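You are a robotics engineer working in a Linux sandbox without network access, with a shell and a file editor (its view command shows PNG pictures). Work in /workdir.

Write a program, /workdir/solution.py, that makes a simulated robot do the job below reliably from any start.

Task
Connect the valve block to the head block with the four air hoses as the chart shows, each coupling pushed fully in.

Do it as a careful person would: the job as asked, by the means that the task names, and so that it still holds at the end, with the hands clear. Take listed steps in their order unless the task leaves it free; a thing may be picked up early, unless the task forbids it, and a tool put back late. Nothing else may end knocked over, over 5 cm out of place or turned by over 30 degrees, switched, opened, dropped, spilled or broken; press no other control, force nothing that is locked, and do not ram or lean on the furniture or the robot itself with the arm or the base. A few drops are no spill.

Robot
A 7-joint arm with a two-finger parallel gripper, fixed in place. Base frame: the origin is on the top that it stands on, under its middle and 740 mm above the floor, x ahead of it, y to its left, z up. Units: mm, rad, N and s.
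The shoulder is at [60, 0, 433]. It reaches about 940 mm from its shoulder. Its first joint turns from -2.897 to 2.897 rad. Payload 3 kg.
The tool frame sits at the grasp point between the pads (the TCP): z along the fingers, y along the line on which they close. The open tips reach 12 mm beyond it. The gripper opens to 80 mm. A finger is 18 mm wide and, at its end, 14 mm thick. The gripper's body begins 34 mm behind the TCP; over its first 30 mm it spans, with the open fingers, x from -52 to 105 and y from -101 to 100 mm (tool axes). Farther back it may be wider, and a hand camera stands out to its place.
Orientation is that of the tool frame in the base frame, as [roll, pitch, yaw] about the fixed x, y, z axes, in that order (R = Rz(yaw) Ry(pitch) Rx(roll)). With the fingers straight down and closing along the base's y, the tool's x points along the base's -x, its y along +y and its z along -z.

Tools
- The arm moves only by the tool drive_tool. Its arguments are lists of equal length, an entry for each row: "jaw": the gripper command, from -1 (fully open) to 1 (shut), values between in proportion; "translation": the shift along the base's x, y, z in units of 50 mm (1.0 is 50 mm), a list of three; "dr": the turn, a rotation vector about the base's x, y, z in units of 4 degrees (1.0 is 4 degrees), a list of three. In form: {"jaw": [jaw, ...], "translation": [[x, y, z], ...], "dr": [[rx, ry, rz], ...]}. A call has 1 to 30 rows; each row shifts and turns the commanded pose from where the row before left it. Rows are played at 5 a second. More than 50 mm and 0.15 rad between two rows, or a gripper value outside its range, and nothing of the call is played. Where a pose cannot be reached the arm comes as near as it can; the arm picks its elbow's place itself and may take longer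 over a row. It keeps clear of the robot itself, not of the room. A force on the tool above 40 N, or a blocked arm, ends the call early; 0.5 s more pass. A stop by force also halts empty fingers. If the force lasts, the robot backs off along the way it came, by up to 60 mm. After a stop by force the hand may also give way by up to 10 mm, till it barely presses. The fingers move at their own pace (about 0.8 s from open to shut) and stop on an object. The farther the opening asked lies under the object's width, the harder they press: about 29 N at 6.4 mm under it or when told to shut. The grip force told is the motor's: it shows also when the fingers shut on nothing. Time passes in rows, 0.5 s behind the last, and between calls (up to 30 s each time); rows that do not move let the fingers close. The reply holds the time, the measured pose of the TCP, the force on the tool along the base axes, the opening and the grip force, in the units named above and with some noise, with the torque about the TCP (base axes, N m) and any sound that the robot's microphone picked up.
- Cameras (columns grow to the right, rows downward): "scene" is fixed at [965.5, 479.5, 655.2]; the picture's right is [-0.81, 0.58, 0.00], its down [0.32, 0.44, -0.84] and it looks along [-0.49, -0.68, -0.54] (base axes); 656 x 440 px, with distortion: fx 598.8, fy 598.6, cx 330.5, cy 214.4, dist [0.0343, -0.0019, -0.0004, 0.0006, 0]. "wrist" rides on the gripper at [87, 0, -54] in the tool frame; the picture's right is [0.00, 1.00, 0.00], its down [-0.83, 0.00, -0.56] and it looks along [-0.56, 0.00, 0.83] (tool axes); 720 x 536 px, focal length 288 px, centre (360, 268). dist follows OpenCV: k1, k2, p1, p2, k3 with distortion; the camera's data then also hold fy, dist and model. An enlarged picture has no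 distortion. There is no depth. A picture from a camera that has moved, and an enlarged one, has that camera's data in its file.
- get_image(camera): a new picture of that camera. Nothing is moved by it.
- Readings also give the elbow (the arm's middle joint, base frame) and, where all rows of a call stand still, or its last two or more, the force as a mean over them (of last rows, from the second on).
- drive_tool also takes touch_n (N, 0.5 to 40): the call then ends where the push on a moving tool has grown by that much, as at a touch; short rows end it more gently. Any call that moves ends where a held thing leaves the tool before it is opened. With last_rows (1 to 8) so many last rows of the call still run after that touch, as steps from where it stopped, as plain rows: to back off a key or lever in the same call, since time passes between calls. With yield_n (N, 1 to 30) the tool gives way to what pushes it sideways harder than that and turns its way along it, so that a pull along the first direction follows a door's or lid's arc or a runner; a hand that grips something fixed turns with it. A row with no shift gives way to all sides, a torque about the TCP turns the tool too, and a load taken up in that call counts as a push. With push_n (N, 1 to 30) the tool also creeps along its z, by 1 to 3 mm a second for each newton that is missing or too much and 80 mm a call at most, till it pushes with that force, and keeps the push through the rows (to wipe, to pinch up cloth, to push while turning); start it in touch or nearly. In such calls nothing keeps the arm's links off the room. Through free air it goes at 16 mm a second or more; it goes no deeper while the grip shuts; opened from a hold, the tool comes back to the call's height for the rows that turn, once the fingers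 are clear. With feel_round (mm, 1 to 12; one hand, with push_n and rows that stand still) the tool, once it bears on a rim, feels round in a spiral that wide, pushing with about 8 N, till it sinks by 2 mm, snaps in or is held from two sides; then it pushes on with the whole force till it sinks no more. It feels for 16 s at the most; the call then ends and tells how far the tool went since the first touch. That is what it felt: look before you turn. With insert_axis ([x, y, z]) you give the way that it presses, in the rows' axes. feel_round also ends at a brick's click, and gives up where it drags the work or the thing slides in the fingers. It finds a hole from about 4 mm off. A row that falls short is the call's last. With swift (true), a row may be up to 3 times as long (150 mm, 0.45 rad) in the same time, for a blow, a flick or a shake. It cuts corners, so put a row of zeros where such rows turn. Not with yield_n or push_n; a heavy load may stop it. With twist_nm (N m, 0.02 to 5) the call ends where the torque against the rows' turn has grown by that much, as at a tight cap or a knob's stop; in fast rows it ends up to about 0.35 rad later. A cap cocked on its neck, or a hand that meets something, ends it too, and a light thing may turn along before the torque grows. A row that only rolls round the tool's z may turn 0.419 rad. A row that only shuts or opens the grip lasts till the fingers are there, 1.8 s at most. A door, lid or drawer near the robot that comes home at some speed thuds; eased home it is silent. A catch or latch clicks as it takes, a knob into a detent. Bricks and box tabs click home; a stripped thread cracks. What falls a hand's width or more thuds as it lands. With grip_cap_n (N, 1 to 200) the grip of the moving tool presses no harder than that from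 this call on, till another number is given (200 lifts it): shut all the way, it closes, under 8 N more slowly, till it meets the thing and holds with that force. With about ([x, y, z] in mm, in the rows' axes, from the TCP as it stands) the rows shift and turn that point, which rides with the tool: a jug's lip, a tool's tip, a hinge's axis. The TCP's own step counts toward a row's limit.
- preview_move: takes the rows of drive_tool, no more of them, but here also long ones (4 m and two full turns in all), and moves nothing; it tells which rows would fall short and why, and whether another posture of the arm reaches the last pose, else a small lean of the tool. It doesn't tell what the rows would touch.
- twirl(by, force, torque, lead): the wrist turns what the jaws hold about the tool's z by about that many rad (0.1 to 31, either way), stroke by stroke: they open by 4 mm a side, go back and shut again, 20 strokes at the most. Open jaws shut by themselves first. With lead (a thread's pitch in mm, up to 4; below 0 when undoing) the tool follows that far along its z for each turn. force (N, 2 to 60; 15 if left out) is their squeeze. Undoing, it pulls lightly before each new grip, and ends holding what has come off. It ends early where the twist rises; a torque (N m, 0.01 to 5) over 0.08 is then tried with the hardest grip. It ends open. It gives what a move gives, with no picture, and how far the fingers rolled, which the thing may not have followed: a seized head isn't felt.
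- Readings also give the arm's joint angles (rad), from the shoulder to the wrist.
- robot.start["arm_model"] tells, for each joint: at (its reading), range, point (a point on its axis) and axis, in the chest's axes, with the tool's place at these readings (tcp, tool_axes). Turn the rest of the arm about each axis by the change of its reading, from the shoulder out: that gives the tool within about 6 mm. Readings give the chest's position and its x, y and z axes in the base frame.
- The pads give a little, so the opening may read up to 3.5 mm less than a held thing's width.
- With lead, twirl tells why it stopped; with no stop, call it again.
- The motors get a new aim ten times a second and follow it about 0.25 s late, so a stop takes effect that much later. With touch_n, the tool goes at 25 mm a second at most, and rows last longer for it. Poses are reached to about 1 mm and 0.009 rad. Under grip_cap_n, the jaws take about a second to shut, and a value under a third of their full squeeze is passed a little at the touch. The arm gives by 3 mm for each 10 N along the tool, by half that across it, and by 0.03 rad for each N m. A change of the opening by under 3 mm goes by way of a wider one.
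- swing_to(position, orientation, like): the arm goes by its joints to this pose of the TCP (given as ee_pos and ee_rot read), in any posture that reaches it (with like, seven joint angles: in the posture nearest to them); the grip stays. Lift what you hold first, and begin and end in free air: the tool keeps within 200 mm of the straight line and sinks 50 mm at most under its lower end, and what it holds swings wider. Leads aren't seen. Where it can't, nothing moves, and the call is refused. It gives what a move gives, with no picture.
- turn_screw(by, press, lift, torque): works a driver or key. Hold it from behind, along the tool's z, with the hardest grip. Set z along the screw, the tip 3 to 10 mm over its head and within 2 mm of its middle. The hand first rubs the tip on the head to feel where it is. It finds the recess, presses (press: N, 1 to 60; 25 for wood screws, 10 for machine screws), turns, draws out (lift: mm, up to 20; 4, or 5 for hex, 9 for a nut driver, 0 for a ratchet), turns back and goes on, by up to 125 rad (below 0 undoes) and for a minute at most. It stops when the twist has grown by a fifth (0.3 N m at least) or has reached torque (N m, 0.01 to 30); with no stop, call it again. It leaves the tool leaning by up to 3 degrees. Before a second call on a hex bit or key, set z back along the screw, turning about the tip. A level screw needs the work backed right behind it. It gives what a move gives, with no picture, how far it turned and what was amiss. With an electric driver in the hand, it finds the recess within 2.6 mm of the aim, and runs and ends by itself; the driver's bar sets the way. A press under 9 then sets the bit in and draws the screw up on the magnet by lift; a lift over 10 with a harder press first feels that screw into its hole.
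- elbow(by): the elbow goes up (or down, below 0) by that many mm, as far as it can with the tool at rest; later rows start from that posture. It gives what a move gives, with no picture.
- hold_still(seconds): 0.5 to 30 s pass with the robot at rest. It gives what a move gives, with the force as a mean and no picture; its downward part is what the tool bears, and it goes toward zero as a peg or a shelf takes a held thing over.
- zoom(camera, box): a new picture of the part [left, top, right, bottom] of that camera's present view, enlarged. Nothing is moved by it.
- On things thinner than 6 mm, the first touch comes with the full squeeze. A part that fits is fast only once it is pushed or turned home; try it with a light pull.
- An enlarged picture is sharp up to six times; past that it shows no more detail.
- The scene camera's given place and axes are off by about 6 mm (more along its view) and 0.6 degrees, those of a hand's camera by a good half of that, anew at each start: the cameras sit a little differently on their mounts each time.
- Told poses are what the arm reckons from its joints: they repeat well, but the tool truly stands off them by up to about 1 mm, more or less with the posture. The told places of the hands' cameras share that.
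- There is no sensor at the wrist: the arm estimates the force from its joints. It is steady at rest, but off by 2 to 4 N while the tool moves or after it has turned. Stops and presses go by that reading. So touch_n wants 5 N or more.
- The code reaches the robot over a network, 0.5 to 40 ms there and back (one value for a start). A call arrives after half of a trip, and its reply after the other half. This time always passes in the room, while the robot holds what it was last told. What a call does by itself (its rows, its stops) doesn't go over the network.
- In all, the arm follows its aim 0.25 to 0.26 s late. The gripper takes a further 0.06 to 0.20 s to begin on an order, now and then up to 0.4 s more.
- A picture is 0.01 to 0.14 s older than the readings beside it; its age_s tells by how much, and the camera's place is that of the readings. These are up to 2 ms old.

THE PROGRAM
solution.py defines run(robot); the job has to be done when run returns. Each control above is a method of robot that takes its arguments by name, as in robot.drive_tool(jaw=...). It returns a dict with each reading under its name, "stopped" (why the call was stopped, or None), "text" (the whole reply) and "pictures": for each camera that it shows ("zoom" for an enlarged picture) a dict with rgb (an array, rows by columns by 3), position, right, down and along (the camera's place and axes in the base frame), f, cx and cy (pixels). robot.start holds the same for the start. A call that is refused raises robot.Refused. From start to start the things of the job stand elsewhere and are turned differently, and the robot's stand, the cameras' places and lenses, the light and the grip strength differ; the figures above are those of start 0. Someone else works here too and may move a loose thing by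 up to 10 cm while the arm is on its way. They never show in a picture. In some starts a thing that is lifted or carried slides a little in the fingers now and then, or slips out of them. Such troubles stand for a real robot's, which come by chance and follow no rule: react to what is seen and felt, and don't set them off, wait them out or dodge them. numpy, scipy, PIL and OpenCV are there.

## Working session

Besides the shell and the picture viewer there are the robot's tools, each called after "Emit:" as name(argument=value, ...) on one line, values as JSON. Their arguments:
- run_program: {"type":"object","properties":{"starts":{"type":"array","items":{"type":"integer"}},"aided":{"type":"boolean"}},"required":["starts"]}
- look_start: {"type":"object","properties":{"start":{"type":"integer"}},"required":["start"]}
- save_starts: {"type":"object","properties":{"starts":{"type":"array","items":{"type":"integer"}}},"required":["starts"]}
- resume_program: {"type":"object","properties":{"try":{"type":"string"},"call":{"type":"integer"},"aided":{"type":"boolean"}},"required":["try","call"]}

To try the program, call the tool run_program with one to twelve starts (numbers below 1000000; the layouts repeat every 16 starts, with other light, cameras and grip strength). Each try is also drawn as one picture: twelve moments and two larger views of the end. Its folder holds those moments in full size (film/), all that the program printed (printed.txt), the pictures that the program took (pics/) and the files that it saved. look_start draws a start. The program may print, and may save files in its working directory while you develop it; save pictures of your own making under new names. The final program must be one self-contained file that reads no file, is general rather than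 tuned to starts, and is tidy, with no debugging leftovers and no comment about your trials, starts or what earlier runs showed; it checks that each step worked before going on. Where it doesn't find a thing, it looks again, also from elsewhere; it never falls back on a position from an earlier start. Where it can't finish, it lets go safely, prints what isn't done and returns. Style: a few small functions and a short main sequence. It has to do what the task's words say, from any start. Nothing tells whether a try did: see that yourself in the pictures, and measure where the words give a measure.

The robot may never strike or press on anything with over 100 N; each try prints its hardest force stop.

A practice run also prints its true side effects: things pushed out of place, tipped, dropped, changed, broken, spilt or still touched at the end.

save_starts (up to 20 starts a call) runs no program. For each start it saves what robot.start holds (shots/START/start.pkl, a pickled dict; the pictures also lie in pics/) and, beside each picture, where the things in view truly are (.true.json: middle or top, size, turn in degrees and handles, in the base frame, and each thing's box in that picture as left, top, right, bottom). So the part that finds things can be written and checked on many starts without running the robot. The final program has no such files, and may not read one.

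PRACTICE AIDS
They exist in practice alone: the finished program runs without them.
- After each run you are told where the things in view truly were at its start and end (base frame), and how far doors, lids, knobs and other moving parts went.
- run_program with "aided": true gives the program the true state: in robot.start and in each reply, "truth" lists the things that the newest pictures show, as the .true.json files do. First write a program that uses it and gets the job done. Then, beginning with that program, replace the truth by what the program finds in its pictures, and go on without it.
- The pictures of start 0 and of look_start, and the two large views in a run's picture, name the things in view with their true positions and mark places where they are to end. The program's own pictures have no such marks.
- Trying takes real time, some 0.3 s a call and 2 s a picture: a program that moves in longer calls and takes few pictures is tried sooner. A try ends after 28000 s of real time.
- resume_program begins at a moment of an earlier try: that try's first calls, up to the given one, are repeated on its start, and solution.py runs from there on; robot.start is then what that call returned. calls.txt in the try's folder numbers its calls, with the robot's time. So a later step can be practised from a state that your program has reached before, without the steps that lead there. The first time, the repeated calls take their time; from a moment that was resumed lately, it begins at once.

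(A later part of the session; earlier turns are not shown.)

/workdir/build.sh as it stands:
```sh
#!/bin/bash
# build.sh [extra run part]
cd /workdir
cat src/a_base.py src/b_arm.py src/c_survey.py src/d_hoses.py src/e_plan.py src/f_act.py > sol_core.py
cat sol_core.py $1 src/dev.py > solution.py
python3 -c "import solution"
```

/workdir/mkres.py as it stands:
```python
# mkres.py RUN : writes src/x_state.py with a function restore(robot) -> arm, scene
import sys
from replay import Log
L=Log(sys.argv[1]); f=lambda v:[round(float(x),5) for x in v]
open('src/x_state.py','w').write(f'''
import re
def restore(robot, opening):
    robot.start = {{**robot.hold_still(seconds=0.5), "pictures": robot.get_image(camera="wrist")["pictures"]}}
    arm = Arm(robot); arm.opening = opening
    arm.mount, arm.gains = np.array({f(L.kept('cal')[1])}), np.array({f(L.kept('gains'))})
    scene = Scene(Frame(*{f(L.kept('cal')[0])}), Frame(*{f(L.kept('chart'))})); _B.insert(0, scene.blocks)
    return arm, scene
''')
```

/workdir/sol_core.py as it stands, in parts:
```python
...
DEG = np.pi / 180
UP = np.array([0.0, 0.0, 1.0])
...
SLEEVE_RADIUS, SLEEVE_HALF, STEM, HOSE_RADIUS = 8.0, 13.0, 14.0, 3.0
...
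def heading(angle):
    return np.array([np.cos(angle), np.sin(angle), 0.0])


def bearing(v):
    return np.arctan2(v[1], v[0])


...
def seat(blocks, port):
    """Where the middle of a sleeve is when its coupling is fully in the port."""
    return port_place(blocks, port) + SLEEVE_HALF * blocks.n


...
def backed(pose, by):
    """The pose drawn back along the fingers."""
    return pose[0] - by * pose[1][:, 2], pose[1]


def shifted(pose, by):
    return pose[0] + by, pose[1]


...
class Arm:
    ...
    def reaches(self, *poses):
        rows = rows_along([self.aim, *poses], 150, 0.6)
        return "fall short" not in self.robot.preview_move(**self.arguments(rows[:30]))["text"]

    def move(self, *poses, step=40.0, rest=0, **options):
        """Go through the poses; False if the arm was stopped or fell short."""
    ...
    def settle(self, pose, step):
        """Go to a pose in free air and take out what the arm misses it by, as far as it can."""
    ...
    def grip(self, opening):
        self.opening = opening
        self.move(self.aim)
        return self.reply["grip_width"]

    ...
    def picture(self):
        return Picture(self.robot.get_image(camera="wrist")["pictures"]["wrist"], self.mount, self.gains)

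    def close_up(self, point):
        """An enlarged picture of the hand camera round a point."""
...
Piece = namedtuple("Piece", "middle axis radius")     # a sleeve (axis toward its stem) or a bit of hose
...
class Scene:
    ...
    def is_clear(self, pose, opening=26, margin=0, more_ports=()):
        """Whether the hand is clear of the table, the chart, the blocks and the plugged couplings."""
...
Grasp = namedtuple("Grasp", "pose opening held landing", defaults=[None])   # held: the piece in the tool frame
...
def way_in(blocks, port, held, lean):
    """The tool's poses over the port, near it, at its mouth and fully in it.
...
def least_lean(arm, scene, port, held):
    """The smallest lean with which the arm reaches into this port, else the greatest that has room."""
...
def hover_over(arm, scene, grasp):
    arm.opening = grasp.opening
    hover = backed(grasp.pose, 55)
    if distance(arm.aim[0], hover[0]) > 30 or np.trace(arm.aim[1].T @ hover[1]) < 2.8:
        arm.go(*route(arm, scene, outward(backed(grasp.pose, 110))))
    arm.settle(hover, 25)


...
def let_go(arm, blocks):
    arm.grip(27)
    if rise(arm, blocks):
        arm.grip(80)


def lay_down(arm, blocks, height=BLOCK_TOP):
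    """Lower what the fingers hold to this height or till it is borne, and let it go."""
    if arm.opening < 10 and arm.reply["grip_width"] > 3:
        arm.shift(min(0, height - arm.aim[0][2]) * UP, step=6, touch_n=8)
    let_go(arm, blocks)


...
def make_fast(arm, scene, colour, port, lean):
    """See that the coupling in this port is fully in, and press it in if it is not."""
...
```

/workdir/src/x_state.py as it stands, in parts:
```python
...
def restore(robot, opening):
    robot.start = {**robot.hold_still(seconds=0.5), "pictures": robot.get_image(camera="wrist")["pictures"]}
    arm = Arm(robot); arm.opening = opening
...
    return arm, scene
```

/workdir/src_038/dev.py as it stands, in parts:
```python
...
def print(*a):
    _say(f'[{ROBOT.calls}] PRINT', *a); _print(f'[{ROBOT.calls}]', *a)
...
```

```bash
cd /workdir && cat src/c_survey.py src/d_hoses.py; cat src/dev.py
```

```text
# ---------------------------------------------------------------- blocks and chart

def best_match(picture, pattern, feature, step, rectangles):
    """Score, place and rectangle index of the pattern's best match on any of the rectangles."""
    found = []
    for index, (middle, right, down, *size) in enumerate(rectangles):
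        view = feature(picture.flat(middle, right, down, *size, step))
        scores = cv2.matchTemplate(view, np.float32(pattern), cv2.TM_CCOEFF_NORMED)
        _, score, _, spot = cv2.minMaxLoc(np.where(scores < 0.999, scores, 0))
        x, y = (spot - (np.array(scores.shape[::-1]) - 1) / 2) * step
        found.append((score, middle + x * right + y * down, index))
    return max(found, key=lambda match: match[0])


def whiteness(rgb):
    return rgb.min(axis=2)


def warmth(rgb):
    return (rgb[..., 0] - rgb[..., 2]) / (rgb.sum(axis=2) + 60)


def match_blocks(picture, around, reach, angles, step):
    """Score and frame of the best match for the two blocks' white and black top labels."""
    u, n = raster(240, 32, step)
    aside = abs(abs(u) - 120)
    label, light = (aside < 100) & (abs(n) < BLOCK_FACE), np.select([n > -6, aside < 62], [130, 100], 45)
    pattern = np.dstack([np.where(label, light, 50), np.where(label, 0, 50)])
    planes = [(around + BLOCK_TOP * UP, heading(a), heading(a + 90 * DEG), 240 + reach, 32 + reach)
              for a in angles]
    score, place, index = best_match(picture, pattern, lambda rgb: np.dstack([whiteness(rgb), 300 * warmth(rgb)]),
                                     step, planes)
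    return score, Frame(*place[:2], angles[index])


def station(frame, place, yaw, pitch):
    """The tool's pose at this place, yaw and pitch (degrees) in the frame."""
    return outward((frame.at(*place), attitude(frame.angle + yaw * DEG, pitch * DEG)))


def view_from(arm, frame, place, yaw, pitch):
    arm.go(station(frame, place, yaw, pitch), rest=1)
    return arm.picture()


def find_blocks(arm):
    """Sweep the table from high up; confirm each likely match from straight above it."""
    arm.shift((420 - arm.aim[0][2]) * UP)
    for angle in np.array([15, 50, -20, 85, -55]) * DEG:
        sector = Frame(*(SHOULDER + 420 * heading(angle))[:2], angle)
        picture = view_from(arm, sector, (0, 0, 450), 270, 30)
        _, guess = match_blocks(picture, sector.origin, 420, angle + np.arange(-90, 90, 3) * DEG, 4)
        if 250 < np.linalg.norm(guess.origin - SHOULDER) < 620:
            picture = view_from(arm, guess, (0, 30, 340), 270, 25)
            either_way = guess.angle + np.r_[-5:5.1:0.5, 175:185.1:0.5] * DEG
            score, blocks = match_blocks(picture, guess.origin, 40, either_way, 2)
            if score > 0.6:
                return blocks
    raise Setback("the blocks were not found")


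def spot_ports(picture, blocks, reach):
    """The pixel of each port whose ring this picture shows."""
    radius = np.hypot(*raster(13, 13, 0.25))
    ring = cv2.GaussianBlur(np.float32((radius > 6) & (radius < 10.5)), (0, 0), 2)
    for port in range(len(PORTS)):
        place = port_place(blocks, port)
        if unit(picture.eye - place) @ blocks.n > 0.25:
            score, place, _ = best_match(picture, ring, warmth, 0.25, [(place, blocks.u, UP, 13 + reach, 13 + reach)])
            if score > 0.8:
                yield port, picture.project(place)


def fit_ports(shots, blocks):
    """The blocks' frame and the camera's mount that explain the ports in all these shots, or None."""
    def errors(x):
        frame, pictures = Frame(*x[:3]), [Picture(shot, x[3:], 1) for shot in shots]
        misses = [(pictures[i].project(port_place(frame, port)) - pixel) / 0.7 for i, port, pixel in seen]
        return np.r_[np.ravel(misses), x[3:6] / 4, x[6:] / 0.007]

    x = np.r_[blocks.origin[:2], blocks.angle, np.zeros(6)]
    for reach in (20, 4):
        seen = [(i, *spot) for i, shot in enumerate(shots)
                for spot in spot_ports(Picture(shot, x[3:], 1), Frame(*x[:3]), reach)]
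        x = least_squares(errors, x, loss="soft_l1", x_scale="jac").x
    return (Frame(*x[:3]), x[3:]) if len(seen) >= 14 and np.median(abs(errors(x))) < 1.5 else None


def measure_blocks(arm, blocks):
    """Look at the ports from all sides: that fixes their places and the camera's corrections."""
    views, shots = (((0, 170, 110), 270, 55), ((50, 120, 120), 350, 0), ((-30, 120, 120), 170, 0),
                    ((120, 70, 120), 100, 0), ((-40, 70, 120), 100, 0)), []
    for aside in ((0, 0, 0), (30, 15, 0), (60, -10, 10)):
        shots += [view_from(arm, blocks, np.add(place, aside), yaw, pitch).shot for place, yaw, pitch in views]
        if fit := fit_ports(shots, blocks):
            blocks, arm.mount = fit
            return blocks
    raise Setback("the ports were not found")


def match_chart(picture, blocks):
    """Score and frame of the best match for the chart's table, behind the blocks."""
    def search(frames, reach, step):
        x, y = raster(200, 110, step)
        off_row = np.min([abs(122 - y - row) for row in CHART_ROWS], axis=0)
        in_name = np.any([abs(x - middle) < half for middle, half in CHART_NAMES], axis=0)
        pattern = off_row > np.where(in_name, 19, np.where(abs(x) < 150, 5, -1))
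        score, place, index = best_match(picture, pattern, whiteness, step,
                                         [(*chart_face(frame, 0, 122), 200 + reach, 110) for frame in frames])
        frame = frames[index]
        return score, Frame(*frame.at(frame.local(place)[0], 0, 0)[:2], frame.angle)

    def around(frame, offsets, turns):
        return [Frame(*frame.at(0, n, 0)[:2], frame.angle + turn * DEG) for n in offsets for turn in turns]

    _, chart = search(around(blocks, range(-420, -90, 10), range(-24, 25, 4)), 300, 5)
    return search(around(chart, range(-10, 11, 2), range(-4, 5)), 12, 2.5)


def lettering(ink):
    """The light lettering in a grey patch, cut to its outline and scaled to one size."""
    strokes = cv2.threshold(np.uint8(cv2.normalize(ink, None, 0, 255, cv2.NORM_MINMAX)), 0, 1, cv2.THRESH_OTSU)[1]
    x, y, w, h = cv2.boundingRect(cv2.medianBlur(strokes, 3))
    sized = cv2.resize(ink[y:y + h + 1, x:x + w + 1], (64, 24), interpolation=cv2.INTER_AREA)
    sized = cv2.GaussianBlur(sized, (0, 0), 1.2)
    return unit((sized - sized.mean()).ravel())


def port_labels(picture, blocks):
    """The lettering over each port; what a hose covers counts as blank."""
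    labels = []
    for u in PORTS:
        rgb = picture.flat(blocks.at(u, 8, BLOCK_TOP), -blocks.u, blocks.n, 23, 11, 0.4)
        covered = cv2.dilate(sum(coloured(rgb, colour) for colour in HUES), np.ones((9, 9))) > 0
        ink = cv2.morphologyEx(rgb.mean(axis=2), cv2.MORPH_BLACKHAT, np.ones((15, 15)))
        labels.append(lettering(np.where(covered, 0, ink)))
    return np.array(labels)


def read_chart(picture, chart, labels):
    """The two ports of each hose colour: the chart's names are matched to the ports' labels."""
    names = np.array([lettering(whiteness(picture.flat(*chart_face(chart, x, row), half - 4, 16, 0.6)))
                      for row in CHART_ROWS for x, half in CHART_NAMES])
    likeness = names @ labels.T
    ports = linear_sum_assignment(likeness, maximize=True)[1]
    bars = [picture.flat(*chart_face(chart, -30, row), 90, 4, 1) for row in CHART_ROWS]
    colours = [max(HUES, key=lambda colour: coloured(bar, colour).sum()) for bar in bars]
    plan = {colour: sorted(pair) for colour, pair in zip(colours, ports.reshape(-1, 2).tolist())}
    sound = len(plan) == len(HUES) and all(PORTS[a] > 0 > PORTS[b] for a, b in plan.values())
    return plan if sound and np.median(likeness[range(len(ports)), ports]) > 0.6 else None


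def study_chart(arm, blocks):
    """Where the chart stands and what it says. The labels' white sets the colour balance."""
    for u in (30, 130, -20):
        picture = view_from(arm, blocks, (u, 30, 190), 270, 25)
        white = np.median(picture.flat(blocks.at(0, 8, BLOCK_TOP), blocks.u, blocks.n, 210, 11, 1), axis=(0, 1))
        picture.gains = arm.gains = white.mean() / white
        labels = port_labels(picture, blocks)
        picture = view_from(arm, blocks, (u, 80, 260), 270, 70)
        score, chart = match_chart(picture, blocks)
        plan = read_chart(picture, chart, labels) if score > 0.55 else None
        if plan:
            return chart, plan
    raise Setback("the chart could not be read")


# ---------------------------------------------------------------- hoses and couplings

Piece = namedtuple("Piece", "middle axis radius")     # a sleeve (axis toward its stem) or a bit of hose
Hose = namedtuple("Hose", "line sleeves")             # points along the hose, and its couplings


def across(axis):
    """The level and the upward direction at right angles to an axis."""
    side = unit(np.cross(axis, UP) + [1e-9, 0, 0])
    return np.array([side, np.cross(side, axis)])


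def sample(image, pixels):
    return cv2.remap(image, np.float32(pixels), None, cv2.INTER_LINEAR)


def outlines(eye, middles, axes):
    """The rims and flanks of supposed couplings as seen from the eye: points, tangents and weights."""
    angles = np.arange(9, 360, 18) * DEG
    spokes = np.einsum("ak,knc->nac", np.c_[np.cos(angles), np.sin(angles)], across(axes))
    middles, axes = middles[:, None], axes[:, None]
    endwise, sidewise = ((eye - middles) * axes).sum(axis=2), ((eye - middles) * spokes).sum(axis=2)
    for along, radius, *slopes in RIMS:
        facing = [(endwise - along) * np.sin(slope * DEG) + (sidewise - radius) * np.cos(slope * DEG) for slope in slopes]
        visible = np.where(np.minimum(*facing) > 0, np.minimum(np.minimum(*facing) / 20, 0.6), np.maximum(*facing) > 0)
        yield middles + along * axes + radius * spokes, np.roll(spokes, 5, axis=1), visible * np.sqrt(radius)
    flank = unit(np.cross(axes, eye - middles))
    for side, (along, radius) in product((-1, 1), FLANKS):
        yield middles + along * axes + side * radius * flank, axes, np.full_like(endwise, np.sqrt(radius))


def outline_contrast(picture, image, middles, axes, gap):
    """For each supposed coupling, how clearly the picture shows its outlines."""
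    image = cv2.GaussianBlur(image, (0, 0), max(0.6 * gap / picture.pixel_size(middles[0]), 1.0))
    points, tangents, weights = map(np.hstack, zip(*outlines(picture.eye, middles, axes)))
    aside = gap * unit(np.cross(tangents, picture.eye - points))
    step = distance(sample(image, picture.project(points + aside)), sample(image, picture.project(points - aside)))
    return np.mean((np.arctan(step / (0.6 + gap)) - 0.3) * weights, axis=1)


def fit_sleeve(picture, colour, guess, shifts, tilts):
    """The coupling in a close-up, or None. It may be off the guess by about each of the shifts and tilts."""
    def search(first_gap, pitch):
        best = chance.normal(size=(100, len(shifts) + len(tilts)))
        best[:, -1] = pitch + 0.3 * best[:, -1]
        for gap in np.geomspace(first_gap, 0.12, 13):
            tries = chance.multivariate_normal(best.mean(axis=0), 1.8 * np.cov(best.T), 600)
            middles = guess.middle + tries[:, :len(shifts)] @ shifts
            axes = unit(guess.axis + tries[:, len(shifts):] @ tilts)
            scores = outline_contrast(picture, image, middles, axes, gap) - 0.005 * gap * (tries ** 2).sum(axis=1)
            top = np.argsort(scores)[-30:]
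            best = tries[top]
        return scores[top].mean(), Piece(middles[top].mean(axis=0), unit(axes[top].mean(axis=0)), guess.radius)

    chance, shades = np.random.default_rng(0), np.sqrt(np.float32(picture.shot["rgb"]))
    image = np.dstack([shades - 0.5 * shades.mean(axis=2, keepdims=True), picture.mask(colour)])
    _, sleeve = max(map(search, (1.5, 0.5, 0.7, 0.7, 0.9, 0.9), (0, 0, -1, 1, -2, 2)), key=lambda found: found[0])
    skin = picture.flat(sleeve.middle, across(sleeve.axis)[0], sleeve.axis, 6, SLEEVE_HALF, 0.5)
    return sleeve if coloured(skin, colour).mean() > 0.4 else None


def crests(pictures, masks, blur, window, slack):
    """Points in space, with their strengths, where the blurred masks have a crest in two views or more."""
    images = [cv2.GaussianBlur(np.float32(mask), (0, 0), blur * p.f / p.eye[2]) for p, mask in zip(pictures, masks)]
    heights, found = np.arange(HOSE_RADIUS, 110, 1.5), [np.zeros((0, 4))]
    for picture, image in zip(pictures, images):
        rows, columns = np.nonzero((image > 0.4) & (image >= slack * cv2.dilate(image, np.ones((window, window)))))
        if 0 < len(rows) < 30000:
            rays = picture.rays(np.c_[columns, rows])[:, None]
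            points = picture.eye + rays * ((heights - picture.eye[2]) / rays[..., 2])[..., None]
            support = np.array([sample(i, p.project(points)) for p, i in zip(pictures, images) if p is not picture])
            best = np.arange(len(rows)), (support.sum(axis=0) - 0.002 * heights).argmax(axis=1)
            found.append(np.c_[points[best], np.minimum(support.max(axis=0)[best], image[rows, columns])])
    found = np.vstack(found)
    return found[found[:, 3] > 0.4]


def orient_sleeve(pictures, masks, middle):
    """How much the pictures look like a coupling at this place, and the coupling."""
    axes = np.array([attitude(yaw * DEG, pitch * DEG)[:, 0] for yaw in range(0, 360, 3) for pitch in range(-60, 45, 4)])
    along, aside, weights = np.transpose(MARKS)
    points = middle + along[:, None] * axes[:, None] + aside[:, None] * across(axes)[0][:, None]
    seen = [sample(cv2.GaussianBlur(np.float32(mask), (0, 0), 1.2), p.project(points)) for p, mask in zip(pictures, masks)]
    scores = [0, 0.2, 0.4, 0.4] @ np.sort(np.array(seen) @ weights, axis=0) / weights.clip(0).sum() - 0.15 * abs(axes[:, 2])
    axis = axes[scores.argmax()]
    lowest = SLEEVE_RADIUS + SLEEVE_HALF * abs(axis[2])
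    return scores.max(), Piece(np.r_[middle[:2], max(middle[2], lowest)], axis, SLEEVE_RADIUS)


def bridged(points):
    """A hose's points, thinned and smoothed, with its hidden stretches filled in."""
    tree, cells = cKDTree(points), np.unique(np.round(points / 4), axis=0) * 4
    line = np.reshape([points[near].mean(axis=0) for near in tree.query_ball_point(cells, 5) if len(near) > 4], (-1, 3))
    heights = np.array([np.median(points[near, 2]) for near in tree.query_ball_point(line, 30)])
    line[:, 2] = np.where(heights < 10, HOSE_RADIUS, heights)
    links = minimum_spanning_tree(distance(line[:, None], line)).tocoo()
    return np.vstack([line] + [np.linspace(line[a], line[b], int(gap / 2))
                               for a, b, gap in zip(links.row, links.col, links.data) if 6 < gap < 70])


def find_hose(pictures, colour, plugged, is_open_space):
    """A hose's centre line and its loose sleeves, from several pictures taken from above."""
    masks = [picture.mask(colour) for picture in pictures]
    line, bulges = crests(pictures, masks, 2, 3, 0.96)[:, :3], crests(pictures, masks, 7, 13, 1)
    votes = (distance(bulges[:, None, :3], bulges[:, :3]) < 9) @ (bulges[:, 3] - 0.4)
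    line, bulges = line[is_open_space(line)], bulges[np.argsort(-votes), :3]
    rated = [(np.inf, sleeve) for sleeve in plugged]
    for bulge in bulges[is_open_space(bulges)]:
        if len(rated) < 8 and all(distance(bulge, s.middle - back * s.axis) > 20 for _, s in rated for back in (0, 45)):
            rated.append(orient_sleeve(pictures, masks, np.median(bulges[distance(bulges, bulge) < 12], axis=0)))
    sleeves = [sleeve for score, sleeve in sorted(rated, key=lambda pair: -pair[0])[:2] if score > 0.45]
    for sleeve in sleeves:
        line = line[distance(line, sleeve.middle) > 24]
    return Hose(bridged(line), sleeves[len(plugged):])


def lengths_along(line, start):
    """The length of hose from a place to each point of its line; infinite where the line is broken."""
    gaps, lead = distance(line[:, None], line), distance(line, start)
    return lead.min() + dijkstra(np.where(gaps < 12, gaps, 0), indices=lead.argmin())


def far_end(line, start):
    return line[np.nan_to_num(lengths_along(line, start), posinf=0).argmax()]


def handles(hose, end, longest):
    """Bits of hose to take it by, from this end on, each with its length of hose to the end."""
    along = lengths_along(hose.line, end)
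    for length in range(45, longest, 15):
        near = abs(along - length) < 13
        if near.sum() > 3:
            slope, middle = np.polyfit(length - along[near], hose.line[near], 1)
            if all(distance(middle, sleeve.middle) > 38 for sleeve in hose.sleeves):
                yield length, Piece(middle, unit(slope * [1, 1, 0]), HOSE_RADIUS)




# ---- development wrapper
import pickle as _pickle, time as _time
_LOG = []
def _say(*a):
    with open('dev.txt', 'a') as f: _print(*a, file=f)
_print = print
def print(*a):
    _say(f'[{ROBOT.calls}] PRINT', *a); _print(f'[{ROBOT.calls}]', *a)
def _wrap_robot(robot):
    class R:
        start, Refused = robot.start, robot.Refused
        calls = 0
        truth = robot.start.get('truth')
        def __getattr__(s, name):
            def f(**kw):
                r = getattr(robot, name)(**kw); R.calls += 1
                if r.get('pictures'):
                    R.truth = r.get('truth')
                    for p in r['pictures'].values(): p['call'] = R.calls
                rec = {k: v for k, v in r.items() if k != 'pictures'}
                if r.get('pictures'): rec['shot'] = {k: v for k, v in list(r['pictures'].values())[0].items() if k != 'rgb'}
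                _LOG.append((R.calls, name, kw, rec))
                extra = [x for x in r['text'].split('\n') if not x.startswith(('time', 'ee_', 'force', 'wrist_t', 'grip_', 'joint', 'elbow:', 'chest', 'mean force', 'taken', 'every row', 'stops so far')) and 'times; it has' not in x]
                if extra and name not in ('preview_move', 'elbow'): _say(f'   [{R.calls} {name}]', '; '.join(extra).replace('; the commanded pose now lies on the row\'s line, as far along as the tool got', '').replace('; the commanded pose is now the measured one', '').replace('the tool went since the first touch', 'went').replace('; stopped in row 3: it sank and bears again, or is held from two sides', ' sank').replace('the force on the tool changed by as much as was asked', 'touch').replace('out of reach, approached as far as the arm can', 'REACH')[:170])
                return r
            return f
    return R()
_run = run
def run(robot):
    global ROBOT
    ROBOT = _wrap_robot(robot)
    try:
        _run(ROBOT)
    finally:
        _pickle.dump(_LOG, open('log.pkl', 'wb'))
def _trace(name, fmt):
    f = globals()[name]
    def g(*a, **k):
        r = f(*a, **k); s = fmt(r, *a, **k)
        if s: _say(f'[{ROBOT.calls}] {name}:', s)
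        return r
    globals()[name] = g
def _fr(f): return f'{f.origin[:2].round(1)} {f.angle / DEG:.2f}'
def _keep(key, val): _LOG.append((ROBOT.calls, key, None, val)); return ''
_trace('match_chart', lambda r, *a: _keep('chart', (*r[1].origin[:2], r[1].angle)) + _keep('gains', a[0].gains))
_B = []
_trace('fit_ports', lambda r, *a: 'NONE' if not r else _B.insert(0, r[0]) or f'{_fr(r[0])} {r[1][:3].round(1)} {(r[1][3:] / DEG).round(2)}' + _keep('cal', ((*r[0].origin[:2], r[0].angle), r[1])))

def _pc(b, s): return '%d,%d,%d' % tuple(b.local(s.middle).round()) + f' h{(bearing(s.axis) - b.angle) / DEG % 360:.0f} p{np.arcsin(s.axis[2]) / DEG:.0f}'
def _held(h): return f'{h.middle[::2].round(1)} {np.arctan2(h.axis[2], h.axis[0]) / DEG:.1f}'
def _truth_held(arm, colour):
    if not ROBOT.truth: return ''
    p, R = arm.pose()
    t = min((t for t in ROBOT.truth if t['name'] == colour + ' coupling'), key=lambda t: distance(p, t['centre']))
    return f" truth {((t['centre'] - p) @ R).round(1)} tilt {t['tilt']}"
_trace('look_over', lambda r, arm, sc, *a: ' | '.join(c[0] + ' ' + ', '.join(_pc(sc.blocks, s) for s in sc.hoses[c].sleeves) for c in sc.hoses) + f' chart {sc.blocks.local(sc.chart.origin)[:2].round()}' + _keep('scene', 0))
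_trace('least_lean', lambda r, arm, b, port, *a: r and f'{port} {r / DEG:.0f}')
_trace('grasp_for_port', lambda r, arm, sc, c, s, port, lean: f'{c} {port} ' + (f'{_held(r.held)} open {r.opening}' + (f' SLIDE {distance(r.landing.pose[0], r.pose[0]):.0f}' if r.landing else '') if r else 'none'))
_trace('clearing_move', lambda r, arm, sc, *a: f'{sc.blocks.local(r[0].pose[0]).round()} lift {r[1]:.0f} to {sc.blocks.local(r[2][0]).round()}')
_trace('measure_hold', lambda r, arm, c, h: _held(r) + _truth_held(arm, c) + _keep('hold', (c, tuple(h), tuple(r), arm.pose())))

def _truth_err(s, colour):
    if not ROBOT.truth: return ''
    t = min((t for t in ROBOT.truth if t['name'] == colour + ' coupling'), key=lambda t: distance(s.middle, t['centre']))
    return f" err {(s.middle + s.axis - t['centre']).round(1)} {(bearing(s.axis) / DEG - t['yaw']) % 180 - 90:.0f} tilt {t['tilt']}"
_trace('look_closely', lambda r, arm, c, s: _pc(_B[0], r) + _truth_err(r, c))
_trace('push_home', lambda r, *a: '' if r else 'FAILED')
_trace('gap_at', lambda r, a, b, c, p: f'{c[0]}{p} {r}' + (' FAILED' if r > 1.4 else ''))
```

```bash
cd /workdir && ls runs/046_start173; cat runs/046_start173/printed.txt | head -120; cat calls.py res.sh src/y_fast.py dv.sh rep.sh
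```

```text
calls.txt
dev.txt
film
film.png
log.pkl
pics
printed.txt
solution.py
[12] the fingers did not get hold
[48] the fingers did not get hold
import sys, pickle, numpy as np
from scipy.spatial.transform import Rotation as R
log=pickle.load(open(f'/workdir/runs/{sys.argv[1]}/log.pkl','rb'))
for c,n,k,r in log:
    if k is not None and int(sys.argv[2])<=c<=int(sys.argv[3]):
        if n=='preview_move': print(c,n,r['text'][:200]); continue
        if 'ee_pos' not in r or n in('zoom','get_image'): print(c,n); continue
        e=R.from_euler('xyz',r['ee_rot']).as_matrix()@np.diag([1,-1,-1]); e=R.from_matrix(e).as_euler('ZXY',degrees=True).round()*[1,1,-1]
        print(c,n[:5],len(k.get('jaw',[])),{a:b for a,b in k.items() if a not in('jaw','translation','dr','insert_axis')} or '',r['time'],r['ee_pos'],e,'F',r.get('mean force',r['force']),'w',r['grip_width'],np.round(r['joint angles'],2) if len(sys.argv)>4 else '')
#!/bin/bash
# res.sh RUN body
python3 mkres.py $1; cat src/x_state.py $2 > src/x_res.py; ./build.sh src/x_res.py
def run(robot):
    arm, scene = restore(robot, 80)
    for _ in range(2):
        try:
            make_fast(arm, scene, 'yellow', 7, 41 * DEG); break
        except Setback as s:
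            print(s); lay_down(arm, scene.blocks)
#!/bin/bash
# dv.sh run from to
awk -v a=$2 -v b=$3 '{match($0,/\[[0-9]+/); n=substr($0,RSTART+1,RLENGTH-1)+0; if(n>=a&&n<=b) print}' /workdir/runs/$1/dev.txt | sed 's/  */ /g; s/ drive_tool\]/]/; s/grasp_for_port/grasp/; s/look_closely/close/; s/measure_hold/hold/; s/look_over/over/; s/\[ /[/g' | cut -c1-${4:-190}
#!/bin/bash
cd /workdir; R=$(ls runs | grep ^$1); ./seq.sh $R; python3 fin.py $R; grep -HE "its limit|thud|pop|left the tool" runs/$1*/dev.txt | grep -v PRINT | sed 's/runs.//; s/.dev.txt: */ /' | cut -c1-110
```

```bash
cd /workdir && ./dv.sh 046_start173 0 100; python3 calls.py 046_start173 0 60
```

```text
[4] gap_at: y7 5.25 FAILED
 [10] stopped in row 2: touch
[12] PRINT the fingers did not get hold
[17] gap_at: y7 6.25 FAILED
 [24] stopped in row 5: touch
 [27] stopped in row 3: the force on the tool passed its limit at 40 N (the readings are from after the stop)
 [31] stopped in row 5: the force on the tool passed its limit at 40 N (the readings are from after the stop)
[39] gap_at: y7 5.5 FAILED
 [46] stopped in row 1: touch
[48] PRINT the fingers did not get hold
1 hold_ 0 {'seconds': 0.5} 96.9 [365.7, 1.8, 135.5] [-90.  -0.  30.] F [-0.15, 1.07, 0.68] w 79.5 
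2 get_image
3 drive 2  97.9 [364.9, 1.3, 134.7] [-90.  -0.  30.] F [-0.1, 0.3, 0.0] w 79.5 
4 get_image
5 preview_move every row is in reach
6 drive 10  100.9 [359.5, -57.7, 121.6] [-90. -41.  -0.] F [2.2, 1.7, -1.2] w 26.7 
7 drive 7  102.8 [234.9, -40.9, 79.8] [-90. -41.  -0.] F [2.3, 1.0, 0.0] w 26.7 
8 drive 2  103.7 [235.8, -40.5, 80.0] [-90. -41.  -0.] F [1.9, 1.0, 0.1] w 26.7 
9 drive 11 {'touch_n': 12} 106.6 [199.8, -40.3, 40.0] [-90. -41.   0.] F [-0.2, -0.3, -0.3] w 26.7 
10 drive 7 {'touch_n': 8} 107.5 [199.9, -40.0, 39.7] [-90. -41.   0.] F [-0.2, 0.0, 0.1] w 26.7 
11 drive 6 {'touch_n': 8} 109.2 [197.3, -40.2, 39.9] [-90. -41.   0.] F [0.1, 2.4, -1.0] w 26.7 
12 drive 1  110.1 [199.2, -40.0, 40.8] [-90. -41.   0.] F [2.06, 2.42, 0.55] w 0.0 
13 drive 1  111.6 [199.5, -40.1, 41.1] [-90. -41.   0.] F [-0.76, 1.29, -0.53] w 27.0 
14 drive 2 {'touch_n': 15} 114.8 [240.8, -40.3, 90.2] [-91. -41.   1.] F [-0.3, 0.7, -0.5] w 27.0 
15 drive 1  116.1 [240.8, -40.3, 90.1] [-91. -41.   0.] F [-0.02, 0.36, -0.69] w 79.5 
16 drive 8  118.2 [366.2, 1.5, 135.2] [-90.   0.  30.] F [-0.6, -0.1, 0.7] w 79.5 
17 get_image
18 preview_move every row is in reach
19 drive 10  121.4 [360.4, -57.6, 121.8] [-91. -41.   0.] F [-0.5, 0.7, -0.4] w 26.7 
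20 drive 7  123.3 [236.3, -41.6, 80.5] [-91. -41.   0.] F [0.7, 0.3, -0.9] w 26.7 
21 drive 2  124.2 [235.4, -40.3, 79.3] [-90. -41.   0.] F [0.1, -0.1, -0.8] w 26.7 
22 drive 2  125.1 [235.5, -40.4, 80.4] [-90. -41.   0.] F [-0.4, 0.3, -0.7] w 26.7 
23 drive 11 {'touch_n': 12} 128.0 [199.8, -40.1, 38.4] [-90. -41.  -0.] F [0.7, 0.5, 0.4] w 26.7 
24 drive 5 {'touch_n': 8} 129.9 [199.8, -40.1, 35.9] [-89. -41.  -0.] F [-0.2, 1.3, 0.8] w 26.7 
25 drive 6 {'touch_n': 8} 131.6 [196.5, -40.4, 36.7] [-89. -41.  -0.] F [0.7, 3.3, 0.8] w 26.7 
26 drive 1  132.5 [196.1, -40.3, 35.7] [-89. -41.  -0.] F [0.09, 3.41, 2.05] w 14.1 
27 drive 21 {'touch_n': 25} 133.5 [196.4, -40.1, 36.4] [-89. -40.  -0.] F [1.8, 1.3, 0.8] w 13.8 
28 drive 4  134.8 [196.4, -40.1, 36.4] [-89. -40.  -0.] F [0.79, 1.45, 0.71] w 13.8 
29 drive 4  136.1 [196.4, -40.1, 36.4] [-89. -40.  -0.] F [0.82, 1.27, 0.72] w 13.8 
30 drive 4  137.5 [196.5, -40.1, 36.4] [-89. -40.  -0.] F [0.71, 1.11, 0.66] w 13.8 
31 drive 12 {'touch_n': 30} 139.0 [198.8, -41.8, 38.9] [-88. -40.  -0.] F [7.5, -1.0, 7.9] w 0.0 
32 drive 1  139.7 [198.9, -41.8, 38.9] [-88. -40.  -1.] F [5.9, 1.9, 7.5] w 0.0 
33 drive 1  141.6 [200.0, -41.9, 40.1] [-88. -40.  -1.] F [0.63, -0.3, 0.96] w 27.0 
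34 drive 1  142.3 [197.3, -39.9, 37.6] [-88. -40.  -1.] F [-0.6, 0.1, 1.8] w 27.0 
35 drive 1  143.1 [197.2, -39.9, 37.6] [-88. -40.  -1.] F [-0.51, -0.38, 1.81] w 27.0 
36 drive 2 {'touch_n': 15} 146.2 [240.6, -39.1, 88.9] [-88. -40.  -1.] F [0.7, -0.4, -2.2] w 27.0 
37 drive 1  147.6 [240.5, -39.1, 88.7] [-88. -40.  -1.] F [0.47, -0.49, -2.2] w 80.1 
38 drive 8  149.7 [364.0, 1.9, 133.4] [-90.   0.  30.] F [-0.1, -0.8, 0.0] w 80.1 
39 get_image
40 preview_move every row is in reach
41 drive 10  152.8 [358.0, -58.0, 120.7] [-90. -41.  -0.] F [0.9, 0.4, -2.8] w 27.0 
42 drive 7  154.8 [233.8, -41.3, 78.9] [-90. -41.  -0.] F [1.3, -0.7, -1.1] w 27.0 
43 drive 2  155.7 [235.7, -39.8, 80.0] [-90. -41.  -0.] F [1.1, -1.2, -1.9] w 27.0 
44 drive 2  156.6 [235.3, -41.4, 80.0] [-90. -41.   0.] F [0.7, -0.1, -1.6] w 27.0 
45 drive 11 {'touch_n': 12} 159.5 [199.6, -40.1, 39.1] [-89. -41.  -0.] F [-0.6, 0.1, -0.8] w 27.0 
46 drive 6 {'touch_n': 8} 160.1 [199.6, -40.2, 39.1] [-89. -41.  -0.] F [-0.3, 0.2, -0.7] w 27.0 
47 drive 5 {'touch_n': 8} 161.8 [196.2, -40.2, 38.9] [-89. -41.  -0.] F [0.2, 0.1, 1.6] w 27.0 
48 drive 1  162.7 [198.4, -39.9, 40.0] [-90. -41.  -0.] F [4.66, 2.38, 3.86] w 0.0 
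49 drive 1  164.8 [199.2, -40.1, 40.7] [-90. -41.  -0.] F [0.99, 0.25, 2.46] w 27.0 
50 drive 2 {'touch_n': 15} 168.1 [240.5, -40.4, 90.3] [-90. -41.  -0.] F [0.1, -0.5, -1.0] w 27.0 
51 drive 1  169.4 [240.4, -40.2, 90.2] [-90. -41.  -0.] F [-0.01, -0.5, -1.06] w 79.5 
```

View /workdir/runs/046_start173/film.png

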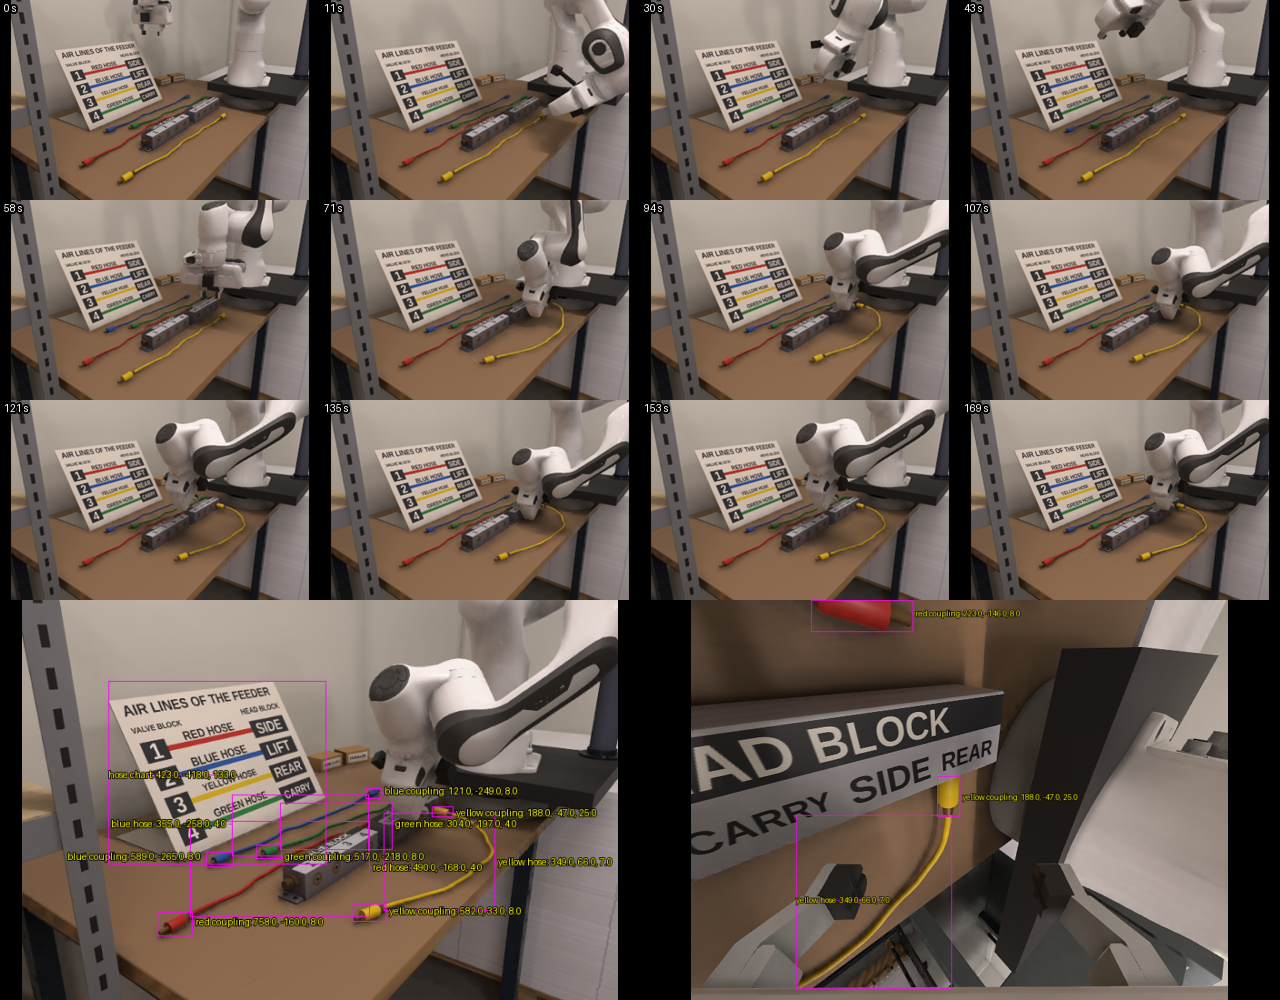

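```bash
cd /workdir && cat src/x_state.py mkres.py && cat > src/y_ast.py <<'EOF'
def press_in(arm, scene, port, lean, gap):
    blocks = scene.blocks
    hold = Piece(np.array([22.0, 0, 15.0]), np.array([1.0, 0, 0]), SLEEVE_RADIUS)
    lean = least_lean(arm, scene, port, hold)
    pose = way_in(blocks, port, hold, lean)[-1]
    landing = shifted(pose, (gap + 4) * blocks.n)
    print('pose', pose[0], landing[0])
    hover_over(arm, scene, Grasp(landing, 20, hold))
    arm.settle(landing, 6)
    arm.grip(10)
    arm.move(shifted(pose, -9 * blocks.n), step=1.5, rest=2, touch_n=30)
    arm.picture()
    arm.move(landing, step=4)
    let_go(arm, blocks)

def run(robot):
    arm, scene = restore(robot, 80)
    for _ in range(1):
        try:
            make_fast(arm, scene, 'yellow', 7, 41 * DEG); break
        except Setback as s:
            print(s); lay_down(arm, scene.blocks)
EOF
./res.sh 043_start173 src/y_ast.py
```

```text
import re
def restore(robot, opening):
    robot.start = {**robot.hold_still(seconds=0.5), "pictures": robot.get_image(camera="wrist")["pictures"]}
    arm = Arm(robot); arm.opening = opening
    arm.mount, arm.gains = np.array([4.64976, 0.45027, 1.19918, -0.00034, 0.00757, -0.00204]), np.array([0.94406, 1.02273, 1.03846])
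    scene = Scene(Frame(*[380.18826, -88.25655, 0.00133]), Frame(*[420.50057, -322.20295, 0.01879])); _B.insert(0, scene.blocks)
    return arm, scene
# mkres.py RUN : writes src/x_state.py with a function restore(robot) -> arm, scene
import sys
from replay import Log
L=Log(sys.argv[1]); f=lambda v:[round(float(x),5) for x in v]
open('src/x_state.py','w').write(f'''
import re
def restore(robot, opening):
    robot.start = {{**robot.hold_still(seconds=0.5), "pictures": robot.get_image(camera="wrist")["pictures"]}}
    arm = Arm(robot); arm.opening = opening
    arm.mount, arm.gains = np.array({f(L.kept('cal')[1])}), np.array({f(L.kept('gains'))})
    scene = Scene(Frame(*{f(L.kept('cal')[0])}), Frame(*{f(L.kept('chart'))})); _B.insert(0, scene.blocks)
    return arm, scene
''')
```

Emit:
resume_program(try="043_start173", call=100, aided=true)

```text
start 173: the program ran to its end; ended at 193 s after 115 calls; force stops 0; side effects: none; picture: runs/047_start173/film.png
truly, at the start (base frame, mm): red hose middle [490.0, -168.0, 4.0]; red coupling middle [758.0, -160.0, 8.0], turned 94.0 degrees; red coupling middle [223.0, -146.0, 8.0], turned 80.0 degrees; blue hose middle [355.0, -258.0, 4.0]; blue coupling middle [589.0, -265.0, 8.0], turned 88.0 degrees; blue coupling middle [121.0, -249.0, 8.0], turned 88.0 degrees; yellow hose middle [495.0, -18.0, 4.0]; yellow coupling middle [743.0, -30.0, 8.0], turned 87.0 degrees; yellow coupling middle [246.0, -6.0, 8.0], turned 87.0 degrees; green hose middle [304.0, -197.0, 4.0]; green coupling middle [517.0, -218.0, 8.0], turned 84.0 degrees; green coupling middle [91.0, -173.0, 8.0], turned 85.0 degrees; hose chart middle [423.0, -418.0, 133.0], turned -179.0 degrees; pack of hose clips middle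 [-15.0, -500.0, 20.0], turned 174.0 degrees
truly, at the end (base frame, mm): red hose middle [490.0, -168.0, 4.0]; red coupling middle [758.0, -160.0, 8.0], turned 94.0 degrees; blue hose middle [355.0, -258.0, 4.0]; blue coupling middle [589.0, -265.0, 8.0], turned 88.0 degrees; blue coupling middle [121.0, -249.0, 8.0], turned 88.0 degrees; yellow hose middle [353.0, 62.0, 6.0]; yellow coupling middle [589.0, 30.0, 8.0], turned 73.0 degrees; yellow coupling middle [188.0, -45.0, 24.0], turned 179.0 degrees; green hose middle [304.0, -197.0, 4.0]; green coupling middle [517.0, -218.0, 8.0], turned 84.0 degrees; hose chart middle [423.0, -418.0, 133.0], turned -179.0 degrees
[16] pose [198.14957005 -31.49861119  37.14717238] [198.13693506 -21.99861959  37.14717238]
[43] pose [198.14957005 -31.49861119  37.14717238] [198.13460756 -20.24862114  37.14717238]
[70] pose [198.14957005 -31.49861119  37.14717238] [198.13427506 -19.99862136  37.14717238]
[99] pose [198.14957005 -31.49861119  37.14717238] [198.13327756 -19.24862202  37.14717238]
[112] the yellow coupling is not fully in its port
```

```bash
cd /workdir && ./dv.sh 047_start173 0 100; python3 calls.py 047_start173 16 56 | grep -v preview; ls runs/047_start173/pics; cat mont.py | head -30
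```

```text
[4] gap_at: y7 5.5 FAILED
[16] least_lean: 7 42
[16] PRINT pose [198.14957005 -31.49861119 37.14717238] [198.13693506 -21.99861959 37.14717238]
 [20] REACH: row 10 (row 10: the arm would meet the robot's body; short by 4.0 mm and 0.0 rad)
 [21] REACH: row 1 (row 1: the arm would meet the robot's body; short by 4.0 mm and 0.0 rad)
 [22] REACH: row 1 (row 1: the arm would meet the robot's body; short by 4.0 mm and 0.0 rad)
 [26] REACH: row 4 (row 4: the arm would meet the robot's body; short by 4.0 mm and 0.0 rad)
[31] gap_at: y7 7.25 FAILED
[43] least_lean: 7 42
[43] PRINT pose [198.14957005 -31.49861119 37.14717238] [198.13460756 -20.24862114 37.14717238]
 [47] REACH: row 10 (row 10: the arm would meet the robot's body; short by 3.0 mm and 0.0 rad)
 [48] REACH: row 1 (row 1: the arm would meet the robot's body; short by 4.0 mm and 0.0 rad)
 [49] REACH: row 1 (row 1: the arm would meet the robot's body; short by 4.0 mm and 0.0 rad)
 [53] REACH: row 4 (row 4: the arm would meet the robot's body; short by 3.0 mm and 0.0 rad)
[58] gap_at: y7 7.5 FAILED
[70] least_lean: 7 42
[70] PRINT pose [198.14957005 -31.49861119 37.14717238] [198.13427506 -19.99862136 37.14717238]
 [76] REACH: row 10 (row 10: the arm would meet the robot's body; short by 5.0 mm and 0.0 rad)
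 [77] REACH: row 1 (row 1: the arm would meet the robot's body; short by 5.0 mm and 0.0 rad)
 [78] REACH: row 1 (row 1: the arm would meet the robot's body; short by 5.0 mm and 0.0 rad)
 [82] REACH: row 5 (row 5: the arm would meet the robot's body; short by 3.0 mm and 0.0 rad)
[87] gap_at: y7 8.25 FAILED
[99] least_lean: 7 42
[99] PRINT pose [198.14957005 -31.49861119 37.14717238] [198.13327756 -19.24862202 37.14717238]
18 drive 10  101.2 [363.3, -32.1, 118.6] [-90. -42.   0.] F [2.1, 1.5, -0.4] w 20.1 
19 drive 7  103.2 [235.2, -22.4, 77.7] [-90. -42.  -0.] F [2.6, 1.2, -0.2] w 20.1 
20 drive 11  105.7 [201.1, -22.9, 39.7] [-89. -42.   0.] F [1.7, 1.4, -0.8] w 20.1 
21 drive 2  106.4 [201.1, -22.8, 39.8] [-89. -42.   0.] F [1.8, 1.1, -0.9] w 20.1 
22 drive 2  107.1 [201.1, -22.8, 39.8] [-89. -42.   0.] F [1.9, 1.0, -0.7] w 20.1 
23 drive 1  108.0 [201.1, -22.8, 39.7] [-89. -42.   0.] F [1.96, 0.9, -0.73] w 10.2 
24 drive 15 {'touch_n': 30} 111.5 [199.1, -39.7, 37.8] [-89. -42.  -0.] F [2.06, 3.19, 2.74] w 9.9 
25 get_image
26 drive 5  112.9 [198.2, -29.8, 37.3] [-90. -42.  -0.] F [-1.0, 0.4, 2.4] w 10.2 
27 drive 1  114.0 [198.2, -29.8, 37.3] [-90. -42.  -0.] F [-1.52, 0.64, 1.44] w 27.0 
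28 drive 2 {'touch_n': 15} 117.3 [245.8, -29.1, 90.5] [-90. -42.  -0.] F [0.8, -0.3, 0.0] w 27.0 
29 drive 1  118.4 [245.7, -29.1, 90.4] [-90. -42.  -0.] F [1.18, -0.49, -0.07] w 79.5 
30 drive 8  120.5 [365.3, 2.6, 134.7] [-90.  -0.  30.] F [-0.3, -1.5, -0.4] w 79.5 
31 get_image
45 drive 10  123.7 [363.6, -28.7, 119.1] [-90. -42.  -0.] F [-0.7, -0.6, -1.3] w 20.1 
46 drive 7  125.6 [234.6, -20.2, 78.3] [-90. -42.  -0.] F [0.3, -1.0, -2.0] w 20.1 
47 drive 11  128.1 [201.7, -20.0, 39.4] [-90. -42.  -0.] F [0.5, -0.6, -0.8] w 20.1 
48 drive 2  128.8 [201.7, -20.0, 39.5] [-90. -42.  -0.] F [0.6, -0.9, -0.9] w 20.1 
49 drive 2  129.5 [201.7, -20.0, 39.5] [-90. -42.  -0.] F [0.6, -0.9, -0.9] w 20.1 
50 drive 1  130.4 [201.7, -20.0, 39.5] [-90. -42.  -0.] F [0.58, -1.04, -0.81] w 9.9 
51 drive 16 {'touch_n': 30} 134.2 [198.5, -39.7, 37.5] [-90. -42.   0.] F [3.51, 5.5, 1.67] w 9.9 
52 get_image
53 drive 6  135.5 [198.0, -34.3, 37.3] [-90. -42.   0.] F [2.3, -0.1, 2.3] w 9.9 
54 drive 1  136.4 [197.4, -33.4, 36.4] [-90. -42.   0.] F [0.39, 0.61, 1.21] w 27.0 
55 drive 2 {'touch_n': 15} 139.8 [244.3, -32.5, 89.3] [-90. -42.   0.] F [-0.2, 0.2, -1.1] w 27.0 
56 drive 1  141.1 [244.3, -32.4, 90.1] [-90. -42.   0.] F [0.63, 0.36, -0.86] w 79.8 
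117_wrist.json
117_wrist.png
119_wrist.json
119_wrist.png
142_wrist.json
142_wrist.png
150_wrist.json
150_wrist.png
172_wrist.json
172_wrist.png
180_wrist.json
180_wrist.png
204_wrist.json
204_wrist.png
211_wrist.json
211_wrist.png
234_wrist.json
234_wrist.png
import sys, numpy as np
from PIL import Image
def mont(files, out, cols=2, w=None):
    ims=[Image.open(f).convert('RGB') if isinstance(f,str) else Image.fromarray(f) for f in files]
    if w: ims=[i.resize((w,int(i.height*w/i.width)),Image.LANCZOS) for i in ims]
    W=max(i.width for i in ims);H=max(i.height for i in ims)
    rows=(len(ims)+cols-1)//cols
    m=Image.new('RGB',(W*cols,H*rows))
    for k,i in enumerate(ims): m.paste(i,((k%cols)*W,(k//cols)*H))
    m.save(out)
if __name__=='__main__':
    mont(sys.argv[3:],'v/m.png',int(sys.argv[1]),int(sys.argv[2]) or None)
```

```bash
cd /workdir && cat > src/y_pr.py <<'EOF'
def run(robot):
    arm, scene = restore(robot, 80)
    blocks, port = scene.blocks, 7
    print(robot.start.get('arm_model'))
    arm.opening = 0
    for phi in (-90, -60, -30, -15, 0, 15, 30, 45, 60, 90):
        out = []
        for L in (10, 15, 20, 25, 30, 35, 40):
            hold = Piece(np.array([22.0, 0, 9.0]), np.array([1.0, 0, 0]), SLEEVE_RADIUS)
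            p, R = way_in(blocks, port, hold, L * DEG)[-1]
            R = R @ Rotation.from_rotvec([0, 0, phi * DEG]).as_matrix()
            pose = (p + 4 * blocks.n, R)
            land = shifted(pose, 10 * blocks.n)
            out.append(f"{L}:{'R' if arm.reaches(backed(land, 80), land, pose) else '-'}{'C' if scene.is_clear(pose, 0) else '-'}")
        print(phi, round(bearing(R[:, 0]) / DEG), *out)
EOF
./res.sh 043_start173 src/y_pr.py
```

```text
(no output)
```

Emit:
resume_program(try="043_start173", call=100, aided=true)

```text
start 173: the program ran to its end; ended at 98 s after 72 calls; force stops 0; side effects: none; picture: runs/048_start173/film.png
truly, at the start (base frame, mm): red hose middle [490.0, -168.0, 4.0]; red coupling middle [758.0, -160.0, 8.0], turned 94.0 degrees; red coupling middle [223.0, -146.0, 8.0], turned 80.0 degrees; blue hose middle [355.0, -258.0, 4.0]; blue coupling middle [589.0, -265.0, 8.0], turned 88.0 degrees; blue coupling middle [121.0, -249.0, 8.0], turned 88.0 degrees; yellow hose middle [495.0, -18.0, 4.0]; yellow coupling middle [743.0, -30.0, 8.0], turned 87.0 degrees; yellow coupling middle [246.0, -6.0, 8.0], turned 87.0 degrees; green hose middle [304.0, -197.0, 4.0]; green coupling middle [517.0, -218.0, 8.0], turned 84.0 degrees; green coupling middle [91.0, -173.0, 8.0], turned 85.0 degrees; hose chart middle [423.0, -418.0, 133.0], turned -179.0 degrees; pack of hose clips middle [-15.0, -500.0, 20.0], turned 174.0 degrees
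truly, at the end (base frame, mm): red hose middle [490.0, -168.0, 4.0]; red coupling middle [758.0, -160.0, 8.0], turned 94.0 degrees; red coupling middle [223.0, -146.0, 8.0], turned 80.0 degrees; blue hose middle [355.0, -258.0, 4.0]; blue coupling middle [589.0, -265.0, 8.0], turned 88.0 degrees; blue coupling middle [121.0, -249.0, 8.0], turned 88.0 degrees; yellow hose middle [364.0, 54.0, 9.0]; yellow coupling middle [601.0, 22.0, 8.0], turned 74.0 degrees; yellow coupling middle [189.0, -48.0, 26.0], turned 178.0 degrees; green hose middle [304.0, -197.0, 4.0]; green coupling middle [517.0, -218.0, 8.0], turned 84.0 degrees; green coupling middle [91.0, -173.0, 8.0], turned 85.0 degrees; hose chart middle [423.0, -418.0, 133.0], turned -179.0 degrees
[2] None
[9] -90 0 10:-C 15:-C 20:-C 25:RC 30:RC 35:RC 40:R-
[16] -60 -37 10:-C 15:-C 20:-C 25:R- 30:R- 35:R- 40:R-
[23] -30 -66 10:-C 15:-C 20:-C 25:-C 30:-C 35:R- 40:R-
[30] -15 -78 10:-C 15:-C 20:-C 25:-C 30:-C 35:-C 40:R-
[37] 0 -90 10:-C 15:-C 20:-C 25:-C 30:-C 35:-C 40:--
[44] 15 -102 10:-C 15:-C 20:-- 25:-- 30:-- 35:-- 40:--
[51] 30 -114 10:-C 15:-C 20:-- 25:-- 30:-- 35:-- 40:--
[58] 45 -127 10:-C 15:-C 20:-- 25:-- 30:-- 35:R- 40:R-
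[65] 60 -143 10:-C 15:-C 20:-C 25:R- 30:R- 35:R- 40:R-
[72] 90 -180 10:-C 15:-C 20:-C 25:-C 30:-C 35:-C 40:-C
```

```bash
cd /workdir && cat > src/y_ast.py <<'EOF'
def press_in(arm, scene, port, lean, gap):
    blocks, axis = scene.blocks, heading(0.42 * lean)
    behind = Piece(23 * axis + (8 + 7 * np.sin(lean)) * UP, axis, SLEEVE_RADIUS)
    pose = way_in(blocks, port, behind, least_lean(arm, scene, port, behind))[-1]
    landing = shifted(pose, (gap + 4) * blocks.n)
    hover_over(arm, scene, Grasp(landing, 24, behind))
    arm.settle(landing, 6)
    arm.grip(9 + 18 * axis[1])
    arm.close_up(seat(blocks, port) + 15 * blocks.n)
    arm.move(shifted(pose, -9 * blocks.n), step=1.5, rest=2, touch_n=28)
    arm.close_up(seat(blocks, port) + 15 * blocks.n)
    arm.move(shifted(arm.pose(), 4 * blocks.n), step=4)
    let_go(arm, blocks)

def run(robot):
    arm, scene = restore(robot, 80)
    for _ in range(1):
        try:
            make_fast(arm, scene, 'yellow', 7, 41 * DEG); break
        except Setback as s:
            print(s); lay_down(arm, scene.blocks)
EOF
./res.sh 043_start173 src/y_ast.py
```

```text
(no output)
```

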